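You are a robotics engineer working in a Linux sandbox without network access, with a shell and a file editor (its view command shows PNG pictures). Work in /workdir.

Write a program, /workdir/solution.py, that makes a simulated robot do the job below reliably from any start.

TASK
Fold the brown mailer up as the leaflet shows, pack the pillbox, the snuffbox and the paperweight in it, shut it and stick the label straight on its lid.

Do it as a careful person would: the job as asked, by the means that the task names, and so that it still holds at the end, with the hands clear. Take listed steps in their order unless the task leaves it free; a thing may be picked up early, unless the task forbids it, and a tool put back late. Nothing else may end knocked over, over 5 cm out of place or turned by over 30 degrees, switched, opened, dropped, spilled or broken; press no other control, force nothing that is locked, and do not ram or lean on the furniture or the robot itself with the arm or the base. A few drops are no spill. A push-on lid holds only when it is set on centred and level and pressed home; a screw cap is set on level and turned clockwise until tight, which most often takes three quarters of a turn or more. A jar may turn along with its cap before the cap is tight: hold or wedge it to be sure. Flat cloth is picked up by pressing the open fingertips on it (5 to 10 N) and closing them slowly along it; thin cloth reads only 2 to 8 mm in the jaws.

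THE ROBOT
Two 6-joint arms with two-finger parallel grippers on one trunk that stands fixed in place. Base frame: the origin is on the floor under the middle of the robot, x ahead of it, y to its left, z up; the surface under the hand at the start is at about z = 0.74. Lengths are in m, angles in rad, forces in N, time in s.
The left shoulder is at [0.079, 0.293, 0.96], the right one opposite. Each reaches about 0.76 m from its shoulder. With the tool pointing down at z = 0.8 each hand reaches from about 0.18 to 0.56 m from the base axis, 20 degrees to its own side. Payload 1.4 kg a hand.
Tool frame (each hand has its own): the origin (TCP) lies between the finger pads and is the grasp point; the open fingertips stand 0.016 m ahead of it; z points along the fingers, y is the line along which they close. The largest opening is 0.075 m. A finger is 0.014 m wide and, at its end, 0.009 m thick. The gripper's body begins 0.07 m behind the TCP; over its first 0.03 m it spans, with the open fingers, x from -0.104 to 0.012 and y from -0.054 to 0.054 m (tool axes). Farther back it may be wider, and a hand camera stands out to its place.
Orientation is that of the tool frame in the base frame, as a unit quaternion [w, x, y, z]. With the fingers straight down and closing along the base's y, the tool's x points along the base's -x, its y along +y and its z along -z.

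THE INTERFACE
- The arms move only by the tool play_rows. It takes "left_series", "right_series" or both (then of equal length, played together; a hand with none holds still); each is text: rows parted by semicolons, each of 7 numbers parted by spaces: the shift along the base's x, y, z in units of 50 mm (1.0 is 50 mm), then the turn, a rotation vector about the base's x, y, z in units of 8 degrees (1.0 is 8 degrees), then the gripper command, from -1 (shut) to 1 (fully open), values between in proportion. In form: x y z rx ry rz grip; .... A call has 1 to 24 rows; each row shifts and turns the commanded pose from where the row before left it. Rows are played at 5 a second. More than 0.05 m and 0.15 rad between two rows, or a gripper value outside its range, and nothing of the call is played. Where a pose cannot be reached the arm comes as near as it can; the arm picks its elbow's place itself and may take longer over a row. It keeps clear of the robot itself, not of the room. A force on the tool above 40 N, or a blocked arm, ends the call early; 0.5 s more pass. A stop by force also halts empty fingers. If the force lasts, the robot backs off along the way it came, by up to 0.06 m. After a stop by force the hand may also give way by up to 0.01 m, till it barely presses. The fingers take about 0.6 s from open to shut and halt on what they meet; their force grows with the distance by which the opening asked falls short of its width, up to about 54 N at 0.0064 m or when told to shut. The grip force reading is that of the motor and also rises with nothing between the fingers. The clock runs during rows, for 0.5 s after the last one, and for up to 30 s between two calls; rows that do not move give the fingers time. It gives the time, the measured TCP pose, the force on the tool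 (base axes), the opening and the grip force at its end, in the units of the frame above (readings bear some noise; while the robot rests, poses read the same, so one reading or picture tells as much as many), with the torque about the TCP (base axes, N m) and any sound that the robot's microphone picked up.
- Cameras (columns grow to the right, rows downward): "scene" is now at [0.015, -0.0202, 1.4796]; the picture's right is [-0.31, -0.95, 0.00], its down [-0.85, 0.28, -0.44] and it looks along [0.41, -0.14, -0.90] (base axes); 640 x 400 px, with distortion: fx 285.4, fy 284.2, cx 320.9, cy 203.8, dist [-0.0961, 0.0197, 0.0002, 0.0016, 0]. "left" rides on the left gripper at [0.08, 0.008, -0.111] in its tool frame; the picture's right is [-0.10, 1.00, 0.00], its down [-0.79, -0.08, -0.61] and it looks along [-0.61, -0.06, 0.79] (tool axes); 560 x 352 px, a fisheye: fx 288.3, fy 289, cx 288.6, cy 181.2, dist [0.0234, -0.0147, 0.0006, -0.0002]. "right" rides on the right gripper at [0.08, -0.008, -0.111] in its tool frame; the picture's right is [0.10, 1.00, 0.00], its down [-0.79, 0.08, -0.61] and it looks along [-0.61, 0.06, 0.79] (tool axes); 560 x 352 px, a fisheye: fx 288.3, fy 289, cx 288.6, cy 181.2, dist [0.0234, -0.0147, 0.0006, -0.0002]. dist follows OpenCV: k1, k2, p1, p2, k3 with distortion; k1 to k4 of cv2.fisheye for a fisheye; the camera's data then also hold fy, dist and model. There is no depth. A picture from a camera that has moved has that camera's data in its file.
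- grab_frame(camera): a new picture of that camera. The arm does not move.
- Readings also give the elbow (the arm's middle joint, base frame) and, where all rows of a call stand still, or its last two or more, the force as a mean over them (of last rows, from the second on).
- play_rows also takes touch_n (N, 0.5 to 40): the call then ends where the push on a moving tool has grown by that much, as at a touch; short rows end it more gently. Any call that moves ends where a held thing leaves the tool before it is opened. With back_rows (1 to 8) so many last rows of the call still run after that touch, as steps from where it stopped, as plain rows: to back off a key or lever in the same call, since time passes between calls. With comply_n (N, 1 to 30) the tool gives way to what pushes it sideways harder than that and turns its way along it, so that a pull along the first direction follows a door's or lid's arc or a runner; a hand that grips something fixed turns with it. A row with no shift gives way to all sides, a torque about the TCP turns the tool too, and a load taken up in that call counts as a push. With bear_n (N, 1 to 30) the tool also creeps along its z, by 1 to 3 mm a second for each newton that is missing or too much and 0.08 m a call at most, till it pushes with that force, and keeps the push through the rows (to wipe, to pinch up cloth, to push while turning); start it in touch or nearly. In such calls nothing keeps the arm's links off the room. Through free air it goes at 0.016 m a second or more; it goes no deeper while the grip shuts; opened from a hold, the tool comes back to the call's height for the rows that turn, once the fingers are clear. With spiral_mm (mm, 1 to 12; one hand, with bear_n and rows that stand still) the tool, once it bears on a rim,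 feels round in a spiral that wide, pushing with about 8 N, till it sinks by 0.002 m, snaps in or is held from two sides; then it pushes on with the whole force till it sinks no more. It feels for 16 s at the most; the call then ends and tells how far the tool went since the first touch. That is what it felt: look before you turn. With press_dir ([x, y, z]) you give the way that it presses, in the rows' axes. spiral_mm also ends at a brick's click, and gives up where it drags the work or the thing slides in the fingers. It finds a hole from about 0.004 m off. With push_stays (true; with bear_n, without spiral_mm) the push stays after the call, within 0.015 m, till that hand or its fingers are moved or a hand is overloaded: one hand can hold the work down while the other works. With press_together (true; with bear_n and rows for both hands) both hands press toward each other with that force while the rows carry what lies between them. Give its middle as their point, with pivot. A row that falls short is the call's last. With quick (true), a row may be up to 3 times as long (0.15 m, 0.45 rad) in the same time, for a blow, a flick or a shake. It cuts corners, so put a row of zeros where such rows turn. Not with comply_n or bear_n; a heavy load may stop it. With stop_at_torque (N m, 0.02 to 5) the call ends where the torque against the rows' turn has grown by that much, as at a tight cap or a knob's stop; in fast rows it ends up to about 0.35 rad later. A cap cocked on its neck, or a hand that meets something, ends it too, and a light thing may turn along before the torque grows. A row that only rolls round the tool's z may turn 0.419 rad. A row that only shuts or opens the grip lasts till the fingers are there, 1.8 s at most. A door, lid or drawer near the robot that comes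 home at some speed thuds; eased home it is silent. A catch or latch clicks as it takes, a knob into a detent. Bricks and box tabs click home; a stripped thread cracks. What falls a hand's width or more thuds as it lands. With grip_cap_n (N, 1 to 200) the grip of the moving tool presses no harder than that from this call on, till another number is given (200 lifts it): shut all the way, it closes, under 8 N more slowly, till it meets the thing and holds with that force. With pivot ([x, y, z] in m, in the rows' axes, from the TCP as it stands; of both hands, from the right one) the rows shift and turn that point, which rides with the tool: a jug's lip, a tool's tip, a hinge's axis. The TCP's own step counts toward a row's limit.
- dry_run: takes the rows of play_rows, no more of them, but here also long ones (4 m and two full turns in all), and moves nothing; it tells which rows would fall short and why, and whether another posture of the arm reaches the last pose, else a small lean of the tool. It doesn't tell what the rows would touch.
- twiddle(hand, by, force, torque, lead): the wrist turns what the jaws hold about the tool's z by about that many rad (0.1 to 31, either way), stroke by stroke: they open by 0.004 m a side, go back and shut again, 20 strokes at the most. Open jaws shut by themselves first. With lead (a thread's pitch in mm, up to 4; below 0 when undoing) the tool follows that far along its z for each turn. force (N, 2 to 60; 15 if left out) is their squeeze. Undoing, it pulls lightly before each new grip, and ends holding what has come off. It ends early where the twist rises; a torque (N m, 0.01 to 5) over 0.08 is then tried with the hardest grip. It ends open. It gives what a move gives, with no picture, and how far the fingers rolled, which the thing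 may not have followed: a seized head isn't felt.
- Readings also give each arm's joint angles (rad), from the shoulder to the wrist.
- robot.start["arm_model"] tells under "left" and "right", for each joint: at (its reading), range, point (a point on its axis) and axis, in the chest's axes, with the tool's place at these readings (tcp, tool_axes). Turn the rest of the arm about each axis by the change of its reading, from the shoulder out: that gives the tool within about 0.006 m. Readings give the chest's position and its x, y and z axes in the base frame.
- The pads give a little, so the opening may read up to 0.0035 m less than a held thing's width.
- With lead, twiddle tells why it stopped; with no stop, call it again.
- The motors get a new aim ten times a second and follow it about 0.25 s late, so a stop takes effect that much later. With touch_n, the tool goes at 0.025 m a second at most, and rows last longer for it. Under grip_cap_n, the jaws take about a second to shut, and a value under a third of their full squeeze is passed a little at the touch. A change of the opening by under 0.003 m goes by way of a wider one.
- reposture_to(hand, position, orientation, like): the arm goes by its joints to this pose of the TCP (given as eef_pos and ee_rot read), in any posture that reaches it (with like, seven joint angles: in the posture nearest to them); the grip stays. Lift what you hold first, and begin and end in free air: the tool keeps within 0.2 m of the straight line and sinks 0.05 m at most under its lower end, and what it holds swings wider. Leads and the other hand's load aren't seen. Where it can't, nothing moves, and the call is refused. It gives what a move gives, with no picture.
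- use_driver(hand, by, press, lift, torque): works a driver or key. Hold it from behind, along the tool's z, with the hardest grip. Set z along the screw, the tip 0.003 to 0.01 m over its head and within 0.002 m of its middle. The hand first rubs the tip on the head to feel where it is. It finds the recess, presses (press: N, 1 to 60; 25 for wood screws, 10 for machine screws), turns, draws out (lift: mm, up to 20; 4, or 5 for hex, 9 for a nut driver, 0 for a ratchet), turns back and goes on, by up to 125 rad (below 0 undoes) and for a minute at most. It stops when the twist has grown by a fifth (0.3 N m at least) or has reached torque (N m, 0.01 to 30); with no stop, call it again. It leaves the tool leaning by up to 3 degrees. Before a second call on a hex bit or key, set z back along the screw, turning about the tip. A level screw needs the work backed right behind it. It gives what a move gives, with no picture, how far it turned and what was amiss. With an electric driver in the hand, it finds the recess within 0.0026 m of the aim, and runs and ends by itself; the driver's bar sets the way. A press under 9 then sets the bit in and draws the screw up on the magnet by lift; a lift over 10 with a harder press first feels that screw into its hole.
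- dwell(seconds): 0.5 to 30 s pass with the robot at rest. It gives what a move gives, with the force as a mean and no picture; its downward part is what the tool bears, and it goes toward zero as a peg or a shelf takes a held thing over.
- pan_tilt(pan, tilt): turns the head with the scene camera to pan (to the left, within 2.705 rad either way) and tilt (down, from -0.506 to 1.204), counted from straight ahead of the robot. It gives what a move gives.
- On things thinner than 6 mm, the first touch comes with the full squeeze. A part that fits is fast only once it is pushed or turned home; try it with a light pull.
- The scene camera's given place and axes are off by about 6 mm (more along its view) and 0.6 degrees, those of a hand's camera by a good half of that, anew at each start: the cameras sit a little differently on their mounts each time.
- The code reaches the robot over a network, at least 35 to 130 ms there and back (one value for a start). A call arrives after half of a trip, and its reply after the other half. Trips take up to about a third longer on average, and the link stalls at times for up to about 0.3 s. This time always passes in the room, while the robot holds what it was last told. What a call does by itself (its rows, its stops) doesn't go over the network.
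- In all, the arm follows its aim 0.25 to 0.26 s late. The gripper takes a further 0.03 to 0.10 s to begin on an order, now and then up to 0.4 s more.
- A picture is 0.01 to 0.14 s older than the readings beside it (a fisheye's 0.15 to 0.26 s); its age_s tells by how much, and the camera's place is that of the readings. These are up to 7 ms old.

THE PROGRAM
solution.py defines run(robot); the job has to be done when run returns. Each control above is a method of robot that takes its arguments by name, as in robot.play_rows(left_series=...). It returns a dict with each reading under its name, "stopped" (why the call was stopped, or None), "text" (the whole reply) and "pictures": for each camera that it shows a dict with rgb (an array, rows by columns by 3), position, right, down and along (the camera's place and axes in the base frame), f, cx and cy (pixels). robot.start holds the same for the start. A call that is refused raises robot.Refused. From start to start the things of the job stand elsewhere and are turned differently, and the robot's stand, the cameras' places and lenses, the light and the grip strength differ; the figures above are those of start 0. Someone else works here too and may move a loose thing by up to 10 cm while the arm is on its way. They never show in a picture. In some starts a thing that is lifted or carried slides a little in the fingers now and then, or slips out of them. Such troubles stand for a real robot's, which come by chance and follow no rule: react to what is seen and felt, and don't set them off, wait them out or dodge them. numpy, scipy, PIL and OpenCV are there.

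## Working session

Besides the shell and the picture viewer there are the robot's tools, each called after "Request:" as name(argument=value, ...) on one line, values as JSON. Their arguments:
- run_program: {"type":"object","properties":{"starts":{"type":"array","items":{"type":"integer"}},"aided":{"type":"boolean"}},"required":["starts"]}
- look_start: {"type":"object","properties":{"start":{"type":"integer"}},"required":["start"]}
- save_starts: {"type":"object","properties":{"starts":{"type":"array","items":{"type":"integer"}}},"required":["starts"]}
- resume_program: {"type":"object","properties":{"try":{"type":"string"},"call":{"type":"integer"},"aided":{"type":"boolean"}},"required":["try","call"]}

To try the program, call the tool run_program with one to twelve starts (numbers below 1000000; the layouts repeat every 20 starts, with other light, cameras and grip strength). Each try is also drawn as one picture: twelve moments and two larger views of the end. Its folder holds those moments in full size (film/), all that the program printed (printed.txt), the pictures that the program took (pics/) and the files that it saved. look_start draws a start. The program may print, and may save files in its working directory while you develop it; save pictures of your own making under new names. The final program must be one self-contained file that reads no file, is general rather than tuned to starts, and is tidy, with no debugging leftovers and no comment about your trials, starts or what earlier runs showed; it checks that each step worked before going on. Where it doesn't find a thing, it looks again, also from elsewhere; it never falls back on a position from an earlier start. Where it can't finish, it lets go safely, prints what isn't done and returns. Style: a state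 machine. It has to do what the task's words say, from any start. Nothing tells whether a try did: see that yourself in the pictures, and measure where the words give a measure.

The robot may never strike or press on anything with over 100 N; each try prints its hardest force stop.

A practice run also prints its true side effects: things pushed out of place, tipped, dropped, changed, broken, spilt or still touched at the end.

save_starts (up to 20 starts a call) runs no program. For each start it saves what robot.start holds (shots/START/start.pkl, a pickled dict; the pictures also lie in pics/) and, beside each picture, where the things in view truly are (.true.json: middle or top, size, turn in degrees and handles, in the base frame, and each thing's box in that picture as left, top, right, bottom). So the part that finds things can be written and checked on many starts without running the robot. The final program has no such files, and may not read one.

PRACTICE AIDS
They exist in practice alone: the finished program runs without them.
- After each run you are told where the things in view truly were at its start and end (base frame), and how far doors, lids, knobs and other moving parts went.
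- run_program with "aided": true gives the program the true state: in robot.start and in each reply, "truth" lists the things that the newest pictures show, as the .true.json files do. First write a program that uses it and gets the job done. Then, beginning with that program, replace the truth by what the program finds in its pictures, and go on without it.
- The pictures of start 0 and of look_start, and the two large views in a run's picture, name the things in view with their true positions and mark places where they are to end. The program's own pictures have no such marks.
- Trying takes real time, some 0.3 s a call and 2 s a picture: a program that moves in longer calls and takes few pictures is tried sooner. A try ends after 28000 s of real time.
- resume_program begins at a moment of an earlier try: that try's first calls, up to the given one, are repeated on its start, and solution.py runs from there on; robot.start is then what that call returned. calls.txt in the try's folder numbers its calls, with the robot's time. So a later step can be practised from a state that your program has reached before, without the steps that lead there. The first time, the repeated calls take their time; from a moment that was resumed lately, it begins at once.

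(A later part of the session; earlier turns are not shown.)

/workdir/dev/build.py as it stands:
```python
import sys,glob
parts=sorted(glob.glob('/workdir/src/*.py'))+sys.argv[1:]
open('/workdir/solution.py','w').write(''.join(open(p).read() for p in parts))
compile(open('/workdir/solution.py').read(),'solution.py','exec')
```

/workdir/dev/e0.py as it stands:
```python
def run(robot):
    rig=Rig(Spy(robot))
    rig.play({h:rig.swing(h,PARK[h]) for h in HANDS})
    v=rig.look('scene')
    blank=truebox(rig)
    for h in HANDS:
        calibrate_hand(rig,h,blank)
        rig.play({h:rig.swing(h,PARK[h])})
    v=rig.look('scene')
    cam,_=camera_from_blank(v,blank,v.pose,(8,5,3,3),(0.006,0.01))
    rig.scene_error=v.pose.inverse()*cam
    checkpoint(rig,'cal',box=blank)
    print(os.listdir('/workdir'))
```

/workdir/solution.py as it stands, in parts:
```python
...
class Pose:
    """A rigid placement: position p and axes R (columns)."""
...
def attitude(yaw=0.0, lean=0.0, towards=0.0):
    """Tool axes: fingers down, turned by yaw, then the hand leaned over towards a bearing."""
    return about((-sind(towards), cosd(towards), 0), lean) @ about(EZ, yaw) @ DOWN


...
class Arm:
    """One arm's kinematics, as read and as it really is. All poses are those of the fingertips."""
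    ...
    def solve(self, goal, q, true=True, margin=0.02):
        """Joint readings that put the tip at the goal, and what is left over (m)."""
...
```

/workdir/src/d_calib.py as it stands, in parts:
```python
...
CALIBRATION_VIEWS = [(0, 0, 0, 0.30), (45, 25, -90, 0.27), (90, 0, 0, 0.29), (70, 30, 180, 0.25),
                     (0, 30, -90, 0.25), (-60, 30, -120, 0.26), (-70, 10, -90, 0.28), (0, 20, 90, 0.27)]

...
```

```bash
cd /workdir; sed -i 's/(0, 20, 90, 0.27)\]/(20, 15, 150, 0.27)]/' src/d_calib.py; python3 dev/build.py dev/harness.py dev/e0.py; cat > dev/reach.py <<'EOF'
import sys,pickle;sys.path.insert(0,'/workdir')
from solution import *
s=pickle.load(open('shots/0/start.pkl','rb'));a=Arm('right',s)
print('bearings',list(range(0,360,45)))
for p in [(0.36,-0.2,0.745),(0.36,0,0.745),(0.36,0.12,0.745),(0.36,-0.08,0.80),(0.27,-0.1,0.745),(0.46,-0.1,0.745),(0.55,-0.1,0.745),(0.62,0,0.745),(0.42,0,0.9)]:
    o=[]
    for b in range(0,360,45):
        q=a.home;m=-1
        for lean in range(0,91,5):
            q,e=a.solve(Pose(p,attitude(20,lean,b)),q,true=False)
            if e>1e-3: break
            m=lean
        o.append(m)
    ys=[y for y in range(-180,181,10) if a.solve(Pose(p,attitude(y)),a.solve(Pose(p,attitude(y/2)),a.home,true=False)[0],true=False)[1]<1e-3]
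    print(p,'max lean',o,'yaw',ys[:1],ys[-1:])
EOF
python3 dev/reach.py
```

```text
bearings [0, 45, 90, 135, 180, 225, 270, 315]
(0.36, -0.2, 0.745) max lean [35, 35, 55, 85, 60, 65, 80, 50] yaw [-100] [140]
(0.36, 0, 0.745) max lean [20, 15, 20, 60, 80, 65, 85, 55] yaw [-70] [160]
(0.36, 0.12, 0.745) max lean [-1, -1, -1, -1, -1, -1, -1, -1] yaw [-60] [170]
(0.36, -0.08, 0.8) max lean [25, 20, 30, 70, 80, 70, 85, 50] yaw [-80] [150]
(0.27, -0.1, 0.745) max lean [45, 40, 50, 75, 80, 50, 85, 70] yaw [-80] [160]
(0.46, -0.1, 0.745) max lean [10, 10, 20, 80, 75, 70, 85, 20] yaw [-90] [140]
(0.55, -0.1, 0.745) max lean [-1, -1, -1, -1, -1, -1, -1, -1] yaw [110] [110]
(0.62, 0, 0.745) max lean [-1, -1, -1, -1, -1, -1, -1, -1] yaw [] []
(0.42, 0, 0.9) max lean [-1, -1, -1, -1, -1, -1, -1, -1] yaw [-80] [160]
```

Request:
run_program(starts=[16], aided=true)

```text
start 16: the program ran to its end; ended at 75 s after 53 calls; force stops 0; side effects: none; picture: runs/007_start16/film.png
truly, at the start (base frame, m): brown mailer middle [0.369, -0.034, 0.741], turned -101.0 degrees; pillbox middle [0.295, 0.306, 0.751], turned -124.0 degrees; brown mailer inside top [0.373, -0.035, 0.743], turned -101.0 degrees; snuffbox middle [0.502, 0.289, 0.751], turned -43.0 degrees; paperweight middle [0.364, 0.264, 0.751], turned -109.0 degrees; label middle [0.346, -0.382, 0.815], turned -68.0 degrees; label feeder middle [0.388, -0.365, 0.777], turned -68.0 degrees; brown mailer left front ear middle [0.316, 0.096, 0.741], turned to -0.0 degrees (shut 90.0, open 0.0); brown mailer left inner wall middle [0.406, 0.149, 0.741], turned to -0.0 degrees (shut 90.0, open 0.0); brown mailer left wall top middle [0.4, 0.12, 0.741], turned to -0.0 degrees (shut 90.0, open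 0.0); brown mailer left outer wall middle [0.394, 0.09, 0.741], turned to -0.0 degrees (shut 90.0, open 0.0); brown mailer front wall middle [0.292, -0.018, 0.741], turned to 0.0 degrees (shut 90.0, open 0.0); brown mailer left back ear middle [0.469, 0.066, 0.741], turned to 0.0 degrees (shut 90.0, open 0.0); brown mailer right inner wall middle [0.333, -0.217, 0.741], turned to 0.0 degrees (shut 90.0, open 0.0); brown mailer back wall middle [0.447, -0.049, 0.741], turned to -0.0 degrees (shut 90.0, open 0.0); brown mailer right wall top middle [0.339, -0.188, 0.741], turned to -0.0 degrees (shut 90.0, open 0.0)
truly, at the end (base frame, m): brown mailer middle [0.369, -0.034, 0.741], turned -101.0 degrees; pillbox middle [0.295, 0.306, 0.751], turned -124.0 degrees; brown mailer inside top [0.373, -0.035, 0.743], turned -101.0 degrees; snuffbox middle [0.502, 0.289, 0.751], turned -43.0 degrees; paperweight middle [0.364, 0.264, 0.751], turned -109.0 degrees; label middle [0.346, -0.382, 0.815], turned -68.0 degrees; label feeder middle [0.388, -0.365, 0.777], turned -68.0 degrees; brown mailer right inner wall middle [0.333, -0.217, 0.741], turned to 0.0 degrees (shut 90.0, open 0.0); brown mailer right wall top middle [0.339, -0.188, 0.741], turned to -0.0 degrees (shut 90.0, open 0.0); brown mailer right outer wall middle [0.345, -0.157, 0.741], turned to -0.0 degrees (shut 90.0, open 0.0); brown mailer right front ear middle [0.27, -0.134, 0.741], turned to -0.0 degrees (shut 90.0, open 0.0); brown mailer left inner wall middle [0.406, 0.149, 0.741], turned to -0.0 degrees (shut 90.0, open 0.0); brown mailer right back ear middle [0.422, -0.164, 0.741], turned to 0.0 degrees (shut 90.0, open 0.0); brown mailer left front ear middle [0.316, 0.096, 0.741], turned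 to -0.0 degrees (shut 90.0, open 0.0); brown mailer left wall top middle [0.4, 0.12, 0.741], turned to -0.0 degrees (shut 90.0, open 0.0); brown mailer left outer wall middle [0.394, 0.09, 0.741], turned to -0.0 degrees (shut 90.0, open 0.0)
truly, parts that move: brown mailer left front ear turns from 90 (shut) to 0 (open) degrees: -0 at the start, -0 to -0 on the way, -0 at the end; brown mailer left inner wall turns from 90 (shut) to 0 (open) degrees: -0 at the start, -0 to -0 on the way, -0 at the end; brown mailer left wall top turns from 90 (shut) to 0 (open) degrees: -0 at the start, -0 to -0 on the way, -0 at the end; brown mailer left outer wall turns from 90 (shut) to 0 (open) degrees: -0 at the start, -0 to -0 on the way, -0 at the end; brown mailer front wall turns from 90 (shut) to 0 (open) degrees: 0 at the start, 0 to 0 on the way, 0 at the end; brown mailer left back ear turns from 90 (shut) to 0 (open) degrees: 0 at the start, 0 to 0 on the way, 0 at the end; brown mailer right inner wall turns from 90 (shut) to 0 (open) degrees: 0 at the start, 0 to 0 on the way, 0 at the end; brown mailer back wall turns from 90 (shut) to 0 (open) degrees: -0 at the start, -0 to -0 on the way, -0 at the end
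left (0, 0, 0, 0.3) [ 1.1 -0.7 -1.3 23.3 -6.9 16.1]
left (45, 25, -90, 0.27) [ 0.7 -1.1 -1.1  0.5 -2.6 -2.4]
left (90, 0, 0, 0.29) [ 1.3  1.6 -0.5 -4.5 -2.9  3.9]
left (70, 30, 180, 0.25) [-0.  -0.5  1.1  3.7 -0.5  2.2]
left (0, 30, -90, 0.25) [-0.7 -0.2 -0.   0.5  0.  -1.9]
left (-60, 30, -120, 0.26) [ 0.7  1.4  0.3 -1.  -1.6  1.4]
left (-70, 10, -90, 0.28) [-0.2 -0.6  0.2  2.1  1.1  1.3]
left (20, 15, 150, 0.27) [-0.6 -0.1  0.1  2.3  0.3  2.7]
[-0.1  0.7  0.8 -3.1 -0.1  2.3] [0.5 0.8 1.2 0.2 0.9 0.8 0.4 0.8] [  3.4  -2.8  -4.    3.3 -10.9   1.9  -3.3  -9.4   8.2  13.3  12.2  14.3   1.   -0.2   0.9   0.    3.3  -0.1]
right (0, 0, 0, 0.3) [ -4.9   2.6   2.3 -26.9 -39.6  50.7]
right (45, 25, -90, 0.27) [-1.7 -4.9 -1.9  5.1 -6.4  1.2]
right (90, 0, 0, 0.29) [ 0.4 -2.8  0.4  2.8 -5.8 -3.6]
right (70, 30, 180, 0.25) [-0.8 -0.1 -1.7 -2.5 -2.  -0.5]
right (0, 30, -90, 0.25) [-0.7  0.6  0.6 -3.9 -0.7  1.6]
right (-60, 30, -120, 0.26) [ 0.7 -0.1 -0.3 -2.7 -0.5 -3.7]
right (-70, 10, -90, 0.28) [ 1.1  0.7  0.3 -2.8  1.4 -2.2]
right (20, 15, 150, 0.27) [ 0.   0.6 -0.1 -1.6 -0.7 -2.4]
[ 2.2  2.  -6.   3.9 -1.  -7. ] [0.6 1.1 0.9 0.5 1.4 0.6 0.7 0.8] [  1.2   1.8   1.2  -1.2  -7.7   5.3   9.4  -8.2  16.7 -25.3  32.7 -29.2   1.   -0.4   1.9   1.4  -0.9  -0.2]
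CHECKPOINT cal call 53
['src', 'NOTES.md', 'shots', 'solution.py', 'dev', 'v', 'pics', 'start0', 'runs']
```

```bash
cd /workdir && ls -la . src dev runs && wc -l src/*.py dev/*.py
```

```text
.:
total 68
drwxr-xr-x  9 agent agent  4096 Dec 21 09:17 .
drwxr-xr-x 22 root  root   4096 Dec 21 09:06 ..
drwxr-xr-x  2 agent agent  4096 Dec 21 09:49 dev
drwxr-xr-x  2 agent agent  4096 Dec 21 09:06 pics
drwxr-xr-x  9 agent agent  4096 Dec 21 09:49 runs
drwxr-xr-x 22 agent agent  4096 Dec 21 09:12 shots
-rw-r--r--  1 agent agent 26543 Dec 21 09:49 solution.py
drwxr-xr-x  2 agent agent  4096 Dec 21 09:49 src
drwxr-xr-x  3 agent agent  4096 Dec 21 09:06 start0
drwxr-xr-x  2 agent agent  4096 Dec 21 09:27 v

dev:
total 2684
drwxr-xr-x 2 agent agent    4096 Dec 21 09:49 .
drwxr-xr-x 9 agent agent    4096 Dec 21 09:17 ..
-rw-r--r-- 1 agent agent     219 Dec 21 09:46 build.py
-rw-r--r-- 1 agent agent 1300160 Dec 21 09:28 cal.pkl
-rw-r--r-- 1 agent agent 1361903 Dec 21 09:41 cal2.pkl
-rw-r--r-- 1 agent agent    1194 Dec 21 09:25 camx.py
-rw-r--r-- 1 agent agent     442 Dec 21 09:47 e0.py
-rw-r--r-- 1 agent agent    1399 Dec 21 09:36 fing.py
-rw-r--r-- 1 agent agent     655 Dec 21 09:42 fing2.py
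-rw-r--r-- 1 agent agent    2759 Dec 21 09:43 fing3.py
-rw-r--r-- 1 agent agent    3793 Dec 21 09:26 fit0.py
-rw-r--r-- 1 agent agent    1515 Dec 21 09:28 fit1.py
-rw-r--r-- 1 agent agent    2224 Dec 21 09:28 fit2.py
-rw-r--r-- 1 agent agent    2961 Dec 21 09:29 fit3.py
-rw-r--r-- 1 agent agent    1492 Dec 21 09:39 fit4.py
-rw-r--r-- 1 agent agent    2567 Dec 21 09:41 fit5.py
-rw-r--r-- 1 agent agent    2666 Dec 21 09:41 fit6.py
-rw-r--r-- 1 agent agent    2349 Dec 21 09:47 harness.py
-rw-r--r-- 1 agent agent    1490 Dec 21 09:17 kin0.py
-rw-r--r-- 1 agent agent     756 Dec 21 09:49 reach.py
-rw-r--r-- 1 agent agent     864 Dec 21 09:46 t1.py
-rw-r--r-- 1 agent agent     892 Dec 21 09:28 truthgeo.py

runs:
total 36
drwxr-xr-x 9 agent agent 4096 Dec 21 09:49 .
drwxr-xr-x 9 agent agent 4096 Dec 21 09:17 ..
drwxr-xr-x 4 agent agent 4096 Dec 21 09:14 002_start0
drwxr-xr-x 4 agent agent 4096 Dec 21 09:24 003_start0
drwxr-xr-x 4 agent agent 4096 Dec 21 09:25 003_start7
drwxr-xr-x 4 agent agent 4096 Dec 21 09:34 004_start0
drwxr-xr-x 4 agent agent 4096 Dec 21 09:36 005_start0
drwxr-xr-x 4 agent agent 4096 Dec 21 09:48 006_start16
drwxr-xr-x 4 agent agent 4096 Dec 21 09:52 007_start16

src:
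total 40
drwxr-xr-x 2 agent agent  4096 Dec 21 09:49 .
drwxr-xr-x 9 agent agent  4096 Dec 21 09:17 ..
-rw-r--r-- 1 agent agent 12118 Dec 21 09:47 a_base.py
-rw-r--r-- 1 agent agent  5126 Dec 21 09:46 b_rig.py
-rw-r--r-- 1 agent agent  4880 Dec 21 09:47 c_blank.py
-rw-r--r-- 1 agent agent  1628 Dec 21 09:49 d_calib.py
  289 src/a_base.py
  111 src/b_rig.py
   89 src/c_blank.py
   34 src/d_calib.py
    4 dev/build.py
   25 dev/camx.py
   13 dev/e0.py
   23 dev/fing.py
   11 dev/fing2.py
   43 dev/fing3.py
   79 dev/fit0.py
   30 dev/fit1.py
   45 dev/fit2.py
   55 dev/fit3.py
   25 dev/fit4.py
   41 dev/fit5.py
   41 dev/fit6.py
   41 dev/harness.py
   31 dev/kin0.py
   15 dev/reach.py
   11 dev/t1.py
   16 dev/truthgeo.py
 1072 total
```

```bash
cd /workdir && cat src/a_base.py src/b_rig.py
```

```text
"""Fold a roll-end mailer, pack three things in it, shut it and label it."""
import cv2
import numpy as np
from scipy.ndimage import gaussian_filter, map_coordinates
from scipy.optimize import least_squares
from scipy.spatial.transform import Rotation

TABLE_Z = 0.74
MM = 0.001
HANDS = ('left', 'right')
SIDE = {'left': 1, 'right': -1}
OTHER = {'left': 'right', 'right': 'left'}
EX, EY, EZ = np.eye(3)


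class Failure(Exception):
    """A step that could not be done."""


# ---------------------------------------------------------------- geometry

def unit(v):
    v = np.asarray(v, float)
    return v / np.linalg.norm(v, axis=-1, keepdims=True)


def turn(vector):
    """Rotation matrix of a rotation vector."""
    return cv2.Rodrigues(np.asarray(vector, float))[0]


def turn_vector(matrix):
    return Rotation.from_matrix(matrix).as_rotvec()


def about(axis, degrees):
    return turn(np.asarray(axis, float) * np.radians(degrees))


def sind(degrees):
    return np.sin(np.radians(degrees))


def cosd(degrees):
    return np.cos(np.radians(degrees))


def wrap(degrees, period=360.0):
    return (degrees + period / 2) % period - period / 2


class Pose:
    """A rigid placement: position p and axes R (columns)."""

    def __init__(self, p=(0, 0, 0), R=np.eye(3)):
        self.p = np.array(p, float)
        self.R = np.array(R, float)

    @classmethod
    def level(cls, x, y, yaw, z=TABLE_Z):
        return cls((x, y, z), about(EZ, yaw))

    @property
    def yaw(self):
        return float(np.degrees(np.arctan2(self.R[1, 0], self.R[0, 0])))

    def __mul__(self, other):
        return Pose(self.p + self.R @ other.p, self.R @ other.R)

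    def inverse(self):
        return Pose(-self.R.T @ self.p, self.R.T)

    def apply(self, points):
        return np.asarray(points, float) @ self.R.T + self.p

    def local(self, points):
        return (np.asarray(points, float) - self.p) @ self.R

    def nudged(self, step):
        """Shifted by step[:3] and turned by step[3:], both in the outer axes."""
        return Pose(self.p + step[:3], turn(step[3:6]) @ self.R)

    def shifted(self, shift):
        return Pose(self.p + shift, self.R)

    def step_to(self, other):
        return np.r_[other.p - self.p, turn_vector(other.R @ self.R.T)]


DOWN = np.diag([-1.0, 1.0, -1.0])


def attitude(yaw=0.0, lean=0.0, towards=0.0):
    """Tool axes: fingers down, turned by yaw, then the hand leaned over towards a bearing."""
    return about((-sind(towards), cosd(towards), 0), lean) @ about(EZ, yaw) @ DOWN


# -------------------------------------------------------------------- arms

JOINTS = [0, 1, 3, 4, 5, 6]
TIP = Pose((0, 0, 0.016))
OPENING = 0.075
LINK_MASS = np.array([1.3, 1.0, 0.5, 0.4, 0.7])
JOINT_FLEX = np.array([0, 0.0005, 0, 0.009, 0.004, 0])
JOINT_PLAY = np.array([0, 0, 0, 0.0011, 0.002, 0.0008])
ERROR_SPREAD = np.r_[[0.015] * 3, [0.015] * 3, 0.02, 0.015, 0.015, 0.07, 0.035, 0.035, [0.001] * 3, [0.005] * 3]


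class Arm:
    """One arm's kinematics, as read and as it really is. All poses are those of the fingertips."""

    def __init__(self, hand, start):
        model, chest = start['arm_model'][hand], np.array(start['chest position'])
        self.hand = hand
        self.home = np.array(model['at'])[JOINTS]
        self.limits = np.array(model['range'])[JOINTS]
        self.points = np.array(model['point'])[JOINTS] + chest
        self.axes = unit(np.array(model['axis'])[JOINTS])
        axes = Rotation.from_matrix(np.array(model['tool_axes']).T).as_matrix()
        self.home_tip = Pose(np.array(model['tcp']) + chest, axes) * TIP
        self.given_mount = self.home_tip.inverse() * picture_pose(start['pictures'][hand])
        self.mount = self.given_mount
        self.errors = np.zeros(len(ERROR_SPREAD))
        self.sightings = []

    def chain(self, q):
        """Tip pose, joint points and joint axes of the ideal arm."""
        R, t = np.eye(3), np.zeros(3)
        points, axes = np.empty((6, 3)), np.empty((6, 3))
        for j in range(6):
            points[j], axes[j] = R @ self.points[j] + t, R @ self.axes[j]
            R = R @ turn(self.axes[j] * (q[j] - self.home[j]))
            t = points[j] - R @ self.points[j]
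        return Pose(t, R) * self.home_tip, points, axes

    def read_pose(self, q):
        return self.chain(q)[0]

    def sag(self, q):
        """How far the joints give under the arm's own weight."""
        tip, points, axes = self.chain(q)
        centres = np.vstack([(points[1:-1] + points[2:]) / 2, tip.apply((-0.04, 0, -0.126))])
        torque = np.zeros(6)
        for j in range(1, 6):
            lever = LINK_MASS[j - 1:] @ (centres[j - 1:] - points[j])
            torque[j] = 9.81 * (axes[j, 1] * lever[0] - axes[j, 0] * lever[1])
        return JOINT_FLEX * torque + JOINT_PLAY * np.tanh(torque / 0.05)

    def true_pose(self, q, errors=None, sag=None):
        e = self.errors if errors is None else errors
        tilt = turn(e[3:6])
        base = Pose(e[:3] + self.points[0] - tilt @ self.points[0], tilt)
        sag = self.sag(q) if sag is None else sag
        return base * self.read_pose(q + e[6:12] + sag) * Pose(e[12:15], turn(e[15:18]))

    def solve(self, goal, q, true=True, margin=0.02):
        """Joint readings that put the tip at the goal, and what is left over (m)."""
        q = np.array(q, float)
        weight = np.array([1, 1, 1, 0.15, 0.15, 0.15])
        for _ in range(40):
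            tip, points, axes = self.chain(q)
            miss = (self.true_pose(q) if true else tip).step_to(goal) * weight
            if np.linalg.norm(miss) < 2e-5:
                break
            J = np.vstack([np.cross(axes, tip.p - points).T, 0.15 * axes.T])
            step = np.linalg.solve(J.T @ J + 1e-5 * np.eye(6), J.T @ miss)
            step *= min(1.0, 0.4 / np.abs(step).max())
            q = np.clip(q + step, self.limits[:, 0] + margin, self.limits[:, 1] - margin)
        return q, float(np.linalg.norm(miss))

    def calibrate(self):
        """Fit the arm's errors to all camera poses that were measured so far."""
        sags = [self.sag(q) for q, _, _ in self.sightings]

        def residuals(errors):
            parts = [errors / ERROR_SPREAD]
            for (q, camera, weight), sag in zip(self.sightings, sags):
                parts.append(weight @ camera.step_to(self.true_pose(q, errors, sag) * self.mount))
            return np.concatenate(parts)

        fit = least_squares(residuals, self.errors, x_scale=ERROR_SPREAD, max_nfev=8)
        self.errors = fit.x
        return np.sqrt(np.mean(fit.fun[len(ERROR_SPREAD):].reshape(-1, 6) ** 2, axis=1))


# ----------------------------------------------------------------- cameras

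def picture_pose(picture):
    axes = np.array([picture['right'], picture['down'], picture['along']]).T
    return Pose(picture['position'], Rotation.from_matrix(axes).as_matrix())


class View:
    """A picture with its lens and the pose of its camera."""

    def __init__(self, picture, pose, name):
        self.rgb = np.asarray(picture['rgb'])
        self.height, self.width = self.rgb.shape[:2]
        self.focal = np.array([picture['f'], picture.get('fy', picture['f'])], float)
        self.centre = np.array([picture['cx'], picture['cy']], float) - 0.5
        self.dist = np.array(picture.get('dist', np.zeros(5)), float)
        self.fisheye = picture.get('model') == 'fisheye'
        self.pose, self.name = pose, name
        self.hidden = np.zeros((self.height, self.width), bool)
        smooth = gaussian_filter(self.rgb.astype(np.float32), (0.5, 0.5, 0))
        self.light = smooth.sum(axis=2) + 12
        self.warmth = smooth[..., 0] - smooth[..., 1]
        self.red = self.warmth / self.light
        self.yellow = (smooth[..., 1] - smooth[..., 2]) / self.light
        self.card = (self.red > 0.025) & (self.red < 0.17) & (self.yellow > 0.03) & (self.yellow < 0.2)
        self.table = (self.red < -0.05) & (self.yellow < 0.13)

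    def project(self, points, pose=None):
        X = (pose or self.pose).local(points)
        d = self.dist
        if self.fisheye:
            r = np.hypot(X[..., 0], X[..., 1]) + 1e-12
            angle = np.arctan2(r, X[..., 2])
            a2 = angle * angle
            xy = X[..., :2] * (angle * (1 + a2 * (d[0] + a2 * (d[1] + a2 * (d[2] + a2 * d[3])))) / r)[..., None]
        else:
            z = np.maximum(X[..., 2], 1e-3)
            a, b = X[..., 0] / z, X[..., 1] / z
            r2 = np.minimum(a * a + b * b, 4)
            k = 1 + r2 * (d[0] + r2 * (d[1] + r2 * d[4]))
            xy = np.stack([a * k + 2 * d[2] * a * b + d[3] * (r2 + 2 * a * a),
                           b * k + d[2] * (r2 + 2 * b * b) + 2 * d[3] * a * b], axis=-1)
        return xy * self.focal + self.centre

    def rays(self, pixels):
        K = np.array([[self.focal[0], 0, self.centre[0]], [0, self.focal[1], self.centre[1]], [0, 0, 1]])
        undistort = cv2.fisheye.undistortPoints if self.fisheye else cv2.undistortPoints
        xy = undistort(np.asarray(pixels, float).reshape(-1, 1, 2), K, self.dist).reshape(-1, 2)
        return unit(np.c_[xy, np.ones(len(xy))]) @ self.pose.R.T

    def on_level(self, pixels, z):
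        """Where the rays of these pixels meet the level plane at height z."""
        rays = self.rays(pixels)
        return self.pose.p + rays * ((z - self.pose.p[2]) / rays[:, 2])[:, None]

    def sample(self, image, pixels, outside=0.0):
        return map_coordinates(np.asarray(image, np.float32), [pixels[..., 1], pixels[..., 0]], order=1, cval=outside)

    def normals(self, points, tangents, pose=None):
        """Pixels of edge points, and the unit normals of their edges in the picture."""
        pixels = self.project(points, pose)
        along = self.project(points + 1e-4 * tangents, pose) - pixels
        along /= np.linalg.norm(along, axis=1, keepdims=True) + 1e-12
        return pixels, np.c_[along[:, 1], -along[:, 0]]


def finger_outline():
    """Points and tangents of the open fingers' outline as a hand's own camera sees it."""
    corner, knee = np.array([5.1, 3.5, 0]), np.array([7.1, 5.6, -21])
    edges = [(corner, knee, np.linspace(0.2, 0.9, 12)),
             (corner * (1, 0, 1), corner, np.linspace(0.35, 0.65, 4)),
             (np.array([-29.4, 0, -34]), np.array([-8, 0, -4]), np.linspace(0, 1, 12))]
    points = np.vstack([a + t[:, None] * (b - a) for a, b, t in edges]) * MM + (0, OPENING / 2, 0)
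    tangents = np.vstack([np.tile(unit(b - a), (len(t), 1)) for a, b, t in edges])
    return np.vstack([points, points * (1, -1, 1)]), np.vstack([tangents, tangents * (-1, 1, -1)])


def fit_mount(views, given):
    """The camera's real place on its hand, from where the dark open fingers show in its pictures."""
    view = views[0]
    contrast = np.mean([v.rgb.mean(axis=2) + 2.0 * np.ptp(v.rgb, axis=2) for v in views], axis=0)
    contrast = gaussian_filter(contrast, 0.6)
    points, tangents = finger_outline()
    _, normals = view.normals(points, tangents, given)

    def score(step):
        pixels = view.project(points, given.nudged(step))
        rise = view.sample(contrast, pixels + 2 * normals) - view.sample(contrast, pixels - 2 * normals)
        return np.clip(rise, -30, 30).sum()

    step = max((np.r_[given.R @ (a, b, c) * MM, 0, 0, 0] for a in np.arange(-9, 9.1, 1)
                for b in np.arange(-9, 9.1, 1.5) for c in np.arange(-15, 15.1, 3)), key=score)
    spread = np.r_[[0.004] * 3, [0.005] * 3]
    for reach in (4, 3, 2):
        pixels, normals = view.normals(points, tangents, given.nudged(step))
        offsets = np.arange(-reach - 1, reach + 1.01, 0.25)
        profile = view.sample(contrast, pixels[:, None] + offsets[:, None] * normals[:, None])
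        rise = profile[:, 8:] - profile[:, :-8]
        found = pixels + normals * offsets[rise.argmax(axis=1) + 4][:, None]
        weight = (rise.max(axis=1) > 8) / 0.7
        step = least_squares(
            lambda s: np.r_[((view.project(points, given.nudged(s)) - found) * normals).sum(axis=1) * weight, s / spread],
            step, loss='soft_l1', x_scale=spread).x
    return given.nudged(step)


# ------------------------------------------------------------------ motion

ROW_TIME = 0.2
ROWS_PER_CALL = 24


class Rig:
    """Moves the two hands through true poses and takes pictures with true camera poses."""

    def __init__(self, robot):
        self.robot = robot
        self.reply = robot.start
        self.arms = {hand: Arm(hand, robot.start) for hand in HANDS}
        self.aim = {hand: self.arms[hand].home.copy() for hand in HANDS}
        self.gap = {hand: OPENING for hand in HANDS}
        self.scene_error = Pose()

    def joints(self, hand):
        arm = self.arms[hand]
        w, x, y, z = self.reply[hand + '_ee_rot']
        tip = Pose(self.reply[hand + '_eef_pos'], Rotation.from_quat([x, y, z, w]).as_matrix()) * TIP
        return arm.solve(tip, np.array(self.reply[hand + '_joint angles'])[JOINTS], true=False, margin=-0.1)[0]

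    def tip(self, hand):
        """Where the fingertips are."""
        return self.arms[hand].true_pose(self.joints(hand))

    def aimed(self, hand):
        """Where the fingertips are told to be."""
        return self.arms[hand].true_pose(self.aim[hand])

    def opening(self, hand):
        return self.reply[hand + '_finger_gap']

    def line(self, hand, poses, speed=0.08, spin=35.0):
        """Joint rows along straight legs through the poses. A leg may be (pose, opening)."""
        arm, q, gap, here, rows = self.arms[hand], self.aim[hand], self.gap[hand], self.aimed(hand), []
        for leg in poses:
            goal, goal_gap = leg if isinstance(leg, tuple) else (leg, gap)
            step = here.step_to(goal)
            seconds = max(np.linalg.norm(step[:3]) / speed, np.degrees(np.linalg.norm(step[3:])) / spin)
            count = max(1, int(np.ceil(seconds / ROW_TIME - 1e-6)))
            for k in range(1, count + 1):
                q, miss = arm.solve(here.nudged(step * k / count), q)
                if miss > 0.002:
                    raise Failure(f'the {hand} hand cannot reach {goal.p.round(3)}')
                rows.append((q, gap + (goal_gap - gap) * k / count))
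            here, gap = goal, goal_gap
        return rows

    def swing(self, hand, goal, gap=None):
        """Joint rows that take the hand to the goal by turning all joints evenly."""
        arm, first = self.arms[hand], self.aim[hand]
        last, miss = arm.solve(goal, first)
        if miss > 0.002:
            last, miss = arm.solve(goal, arm.home)
        if miss > 0.002:
            raise Failure(f'the {hand} hand cannot reach {goal.p.round(3)}')
        poses = [arm.read_pose(first + (last - first) * t) for t in np.linspace(0, 1, 9)]
        steps = np.array([a.step_to(b) for a, b in zip(poses, poses[1:])]) * 8
        count = int(max(np.linalg.norm(steps[:, :3], axis=1).max() / 0.04,
                        np.linalg.norm(steps[:, 3:], axis=1).max() / 0.13)) + 1
        gap = self.gap[hand] if gap is None else gap
        return [(first + (last - first) * k / count, gap) for k in range(1, count + 1)]

    def series(self, hand, rows):
        arm, lines = self.arms[hand], []
        here = arm.read_pose(self.aim[hand]) * TIP.inverse()
        for q, gap in rows:
            there = arm.read_pose(q) * TIP.inverse()
            step = here.step_to(there)
            numbers = np.r_[step[:3] / 0.05, np.degrees(step[3:]) / 8, np.clip(2 * gap / OPENING - 1, -1, 1)]
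            lines.append(' '.join(f'{n:.5f}' for n in numbers))
            here = there
        return '; '.join(lines)

    def play(self, rows, **options):
        """Play {hand: rows} together. Tells whether all of them were played."""
        length = max(len(r) for r in rows.values())
        rows = {hand: r + [r[-1]] * (length - len(r)) for hand, r in rows.items()}
        for first in range(0, length, ROWS_PER_CALL):
            part = {hand: r[first:first + ROWS_PER_CALL] for hand, r in rows.items()}
            series = {hand + '_series': self.series(hand, r) for hand, r in part.items()}
            self.reply = self.robot.play_rows(**series, **options)
            cut_short = bool(self.reply['stopped']) or 'short' in self.reply['text']
            for hand, r in part.items():
                self.aim[hand], self.gap[hand] = r[-1]
                if cut_short:
                    self.aim[hand] = self.joints(hand)
            if cut_short:
                return False
        return True

    def move(self, hand, poses, speed=0.08, spin=35.0, **options):
        return self.play({hand: self.line(hand, poses, speed, spin)}, **options)

    def grip(self, hand, gap, **options):
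        return self.play({hand: [(self.aim[hand], gap)]}, **options)

    def look(self, camera):
        picture = self.robot.grab_frame(camera=camera)['pictures'][camera]
        given = picture_pose(picture)
        if camera == 'scene':
            return View(picture, given * self.scene_error, camera)
        arm = self.arms[camera]
        q = arm.solve(given * arm.given_mount.inverse(), self.joints(camera), true=False, margin=-0.1)[0]
        view = View(picture, arm.true_pose(q) * arm.mount, camera)
        view.joints = q
        return view
```

```bash
cd /workdir && cat src/c_blank.py src/d_calib.py dev/harness.py dev/e0.py dev/build.py
```

```text
# ---------------------------------------------------------- the flat blank

CARD = 2.8 * MM
BLANK_EDGES = [[(256.2, 0), (256.2, 61)], [(235, 82.9), (211, 82.9)],
               [(198.9, 91), (184.5, 133.6), (152.3, 133.6), (132.4, 121.2)],
               [(104.5, 99), (103.6, 118.7), (88.6, 142.9), (58, 142.9)],
               [(48.9, 158), (46.3, 213.9), (13, 213.9)], [(-13, 213.9), (-46.3, 213.9), (-48.9, 158)],
               [(-58, 142.9), (-88.6, 142.9), (-103.6, 118.7), (-104.5, 99)], [(-106.7, 93), (-106.7, 13)]]
BLANK_HALF = [(256, 68), (242, 83), (207, 85), (199, 88), (184, 134), (152, 134), (108, 96), (104, 119), (89, 143),
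              (53, 143), (49, 154), (46, 214), (-46, 214), (-49, 154), (-53, 143), (-89, 143), (-104, 119), (-107, 95)]
BLANK_SHAPE = np.array(BLANK_HALF + [(u, -v) for u, v in BLANK_HALF[::-1]]) * MM


def blank_outline():
    """Points along the blank's cut edges, with their outward directions."""
    points, outward = [], []
    for chain in BLANK_EDGES:
        chain = np.array(chain, float)
        for a, b in zip(chain, chain[1:]):
            count, along = int(np.linalg.norm(b - a) / 4), unit(b - a)
            for t in (np.arange(count) + 0.5) / count:
                u, v = a + t * (b - a)
                points += [(u, v, 0), (u, -v, 0)]
                outward += [(along[1], -along[0], 0), (along[1], along[0], 0)]
    return np.array(points) * MM, np.array(outward)


def search_blank(view, around, reach, yaws):
    """The level pose near `around` at which the blank's shape fits the picture best, and how well."""
    cell, half = 0.003, 0.29
    size = int(2 * half / cell)
    ticks = np.arange(-reach - half, reach + half, cell)
    grid = np.stack([*np.meshgrid(around.p[0] + ticks, around.p[1] + ticks), np.full((len(ticks),) * 2, TABLE_Z)], -1)
    evidence = view.sample(view.card * 1.0 - view.table, view.project(grid))
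    best = (-np.inf, None)
    for yaw in yaws:
        shape = np.zeros((size, size), np.uint8)
        corners = (BLANK_SHAPE @ about(EZ, yaw)[:2, :2].T + half) / cell
        cv2.fillPoly(shape, [np.round(corners * 8).astype(np.int32)], 1, shift=3)
        rim = cv2.dilate(shape, np.ones((17, 17), np.uint8))
        scores = cv2.matchTemplate(evidence, 2.0 * shape.astype(np.float32) - rim, cv2.TM_CCORR) / rim.sum()
        _, score, _, (column, row) = cv2.minMaxLoc(scores)
        if score > best[0]:
            best = score, Pose.level(around.p[0] - reach + column * cell, around.p[1] - reach + row * cell, yaw)
    return best[1], best[0]


def card_edges(view, pixels, normals, reach):
    """Along each normal, the offset at which card gives way to table, and whether it does."""
    offsets = np.arange(-reach - 4, reach + 4.1, 0.5)
    spots = pixels[:, None] + offsets[:, None] * normals[:, None]
    warmth, red = view.sample(view.warmth, spots, np.nan), view.sample(view.red, spots, np.nan)
    fits = (red[:, :-12] > 0.025) & (red[:, :-12] < 0.17) & (red[:, 12:] < -0.05)
    strength = np.where(fits, warmth[:, 4:-8] - warmth[:, 8:-4] - 0.3 * np.abs(offsets[6:-6]), -np.inf)
    first = np.nan_to_num(strength, nan=-np.inf).argmax(axis=1)
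    window = np.take_along_axis(warmth, first[:, None] + np.arange(13), axis=1)
    share = (window - window[:, -1:]) / np.maximum(window[:, :1] - window[:, -1:], 1)
    found = offsets[first] + 0.5 * (share.sum(axis=1) - 0.5)
    return found, fits.any(axis=1) & np.isfinite(found)


def camera_from_blank(view, blank, camera, reaches=(12, 8, 5, 3, 3), spread=(0.02, 0.06)):
    """The camera's pose by the flat blank's outline, with the weight matrix of that measure."""
    points, outward = blank_outline()
    points, outward = blank.apply(points), outward @ blank.R.T
    facing = ((camera.p - points) * outward).sum(axis=1) > 0
    points[:, 2] += np.where(facing, 0.5 * MM, 2.1 * MM)
    step, spread = np.zeros(6), np.repeat(spread, 3)
    for reach in reaches:
        pose = camera.nudged(step)
        pixels, normals = view.normals(points, np.cross(outward, EZ), pose)
        normals *= np.sign(((view.project(points + MM * outward, pose) - pixels) * normals).sum(axis=1))[:, None]
        offsets, seen = card_edges(view, pixels, normals, reach)
        if seen.sum() < 70:
            return None, None
        found = (pixels + offsets[:, None] * normals)[seen]

        def residuals(s):
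            misses = ((view.project(points[seen], camera.nudged(s)) - found) * normals[seen]).sum(axis=1)
            return np.r_[misses, s / spread * 0.5]

        fit = least_squares(residuals, step, loss='cauchy', f_scale=reach / 6, x_scale=spread)
        step = fit.x
    if np.median(np.abs(fit.fun[:-6])) > 0.4:
        return None, None
    doubt = np.linalg.inv(fit.jac.T @ fit.jac / 0.25) + np.diag([0.0005] * 3 + [0.001] * 3) ** 2
    return camera.nudged(step), np.linalg.cholesky(np.linalg.inv(doubt)).T


# ------------------------------------------------------------- calibration

PARK = {'left': Pose((0.24, 0.40, 0.97), DOWN), 'right': Pose((0.24, -0.40, 0.97), DOWN)}
CALIBRATION_VIEWS = [(0, 0, 0, 0.30), (45, 25, -90, 0.27), (90, 0, 0, 0.29), (70, 30, 180, 0.25),
                     (0, 30, -90, 0.25), (-60, 30, -120, 0.26), (-70, 10, -90, 0.28), (20, 15, 150, 0.27)]


def looking_at(hand, target, yaw, lean, towards, distance):
    """The tip pose that has the target in its camera's view; angles are given for the right hand."""
    R = attitude(-SIDE[hand] * yaw, lean, -SIDE[hand] * towards)
    return Pose(target - R @ (np.array([-0.42, 0, 0.907]) * distance + (0.08, 0, -0.127)), R)


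def calibrate_hand(rig, hand, blank):
    arm, views = rig.arms[hand], []
    target = blank.apply((0.05, 0.04 * SIDE[hand], 0))
    target[0] = max(target[0], 0.35)
    for spec in CALIBRATION_VIEWS:
        pose = looking_at(hand, target, *spec)
        pose.p[0] = max(pose.p[0], 0.28)
        rig.play({hand: rig.swing(hand, pose, OPENING)})
        rig.grip(hand, OPENING)
        view = rig.look(hand)
        views.append(view)
        seen, _ = search_blank(view, blank, 0.045, blank.yaw + np.arange(-8, 9, 2))
        camera, weight = camera_from_blank(view, blank, blank * seen.inverse() * view.pose)
        if camera is not None:
            print(hand,spec,view.pose.step_to(camera)*1000)
            arm.sightings.append((view.joints, camera, weight))
            arm.calibrate()
    arm.mount = fit_mount(views, arm.given_mount)
    print(arm.given_mount.step_to(arm.mount)*1000, arm.calibrate(), arm.errors*1000)


# ---- DEV HARNESS
import pickle, os, time, traceback
np.set_printoptions(linewidth=200, suppress=True, precision=1)
class Spy:
    def __init__(s, robot, n=0): s.r=robot; s.start=robot.start; s.Refused=robot.Refused; s.n=n; s.truth={}
    def __getattr__(s, name):
        def call(**k):
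            s.n+=1
            r=getattr(s.r,name)(**k)
            if r.get('truth') and name!='dry_run': s.truth={t['name'].replace('brown mailer ',''):t for t in r['truth']}
            if name=='play_rows':
                ex=[l for l in r['text'].split('\n') if not l.startswith(('left_','right_','clock','chest','head','left joints','right joints'))]
                if ex or r['stopped']: print('   [call %d]'%s.n,r['stopped'],ex)
            return r
        return call
def checkpoint(rig, name, **kw):
    robot=rig.robot; rig.robot=None
    rig.reply={k:v for k,v in rig.reply.items() if k!='pictures'}
    pickle.dump(dict(rig=rig.__dict__|{'arms':{h:a.__dict__|{'sightings':[]} for h,a in rig.arms.items()}},n=robot.n,kw=kw),open(name+'.pkl','wb'))
    rig.robot=robot; print('CHECKPOINT',name,'call',robot.n)
def restore(robot, path):
    d=pickle.load(open(path,'rb')); rig=Rig.__new__(Rig); rig.__dict__.update(d['rig'])
    for h in HANDS:
        a=Arm.__new__(Arm); a.__dict__.update(rig.arms[h]); rig.arms[h]=a
    rig.robot=Spy(robot,d['n']); return rig,d['kw']
def _mkpose(p,R): return Pose(p,R)
import sys, types
_m=types.ModuleType('devmod'); _m._mkpose=_mkpose; _mkpose.__module__='devmod'; sys.modules['devmod']=_m
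Pose.__reduce__=lambda s:(_mkpose,(s.p,s.R))
SHORT={'right':'R','left':'L','outer':'o','inner':'i','wall':'','top':'t','front':'F','back':'B','ear':'e','lid':'lid','wing':'w','tuck':'tuck','flap':''}
def angles(rig):
    T=rig.robot.truth
    s=' '.join('%s=%d'%(''.join(SHORT.get(w,w) for w in n.split()),t['now']) for n,t in sorted(T.items()) if 'now' in t and abs(t['now'])>=1)
    m=T.get('brown mailer')
    return s+(' | box %s %d t%d'%((np.array(m['centre'])*1000).astype(int),m['yaw']+90,m['tilt']) if m else '')
def truebox(rig):
    m=rig.robot.truth['brown mailer']; return Pose.level(m['centre'][0],m['centre'][1],m['yaw']+90)
def report(rig,box,tag,hands=HANDS):
    print(tag,*['%s %s F%s'%(h[0],box.local(rig.tip(h).p)*1000,np.array(rig.reply[h+'_wrist_force'])@box.R) for h in hands],'|',angles(rig))
def run(robot):
    rig=Rig(Spy(robot))
    rig.play({h:rig.swing(h,PARK[h]) for h in HANDS})
    v=rig.look('scene')
    blank=truebox(rig)
    for h in HANDS:
        calibrate_hand(rig,h,blank)
        rig.play({h:rig.swing(h,PARK[h])})
    v=rig.look('scene')
    cam,_=camera_from_blank(v,blank,v.pose,(8,5,3,3),(0.006,0.01))
    rig.scene_error=v.pose.inverse()*cam
    checkpoint(rig,'cal',box=blank)
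    print(os.listdir('/workdir'))
import sys,glob
parts=sorted(glob.glob('/workdir/src/*.py'))+sys.argv[1:]
open('/workdir/solution.py','w').write(''.join(open(p).read() for p in parts))
compile(open('/workdir/solution.py').read(),'solution.py','exec')
```

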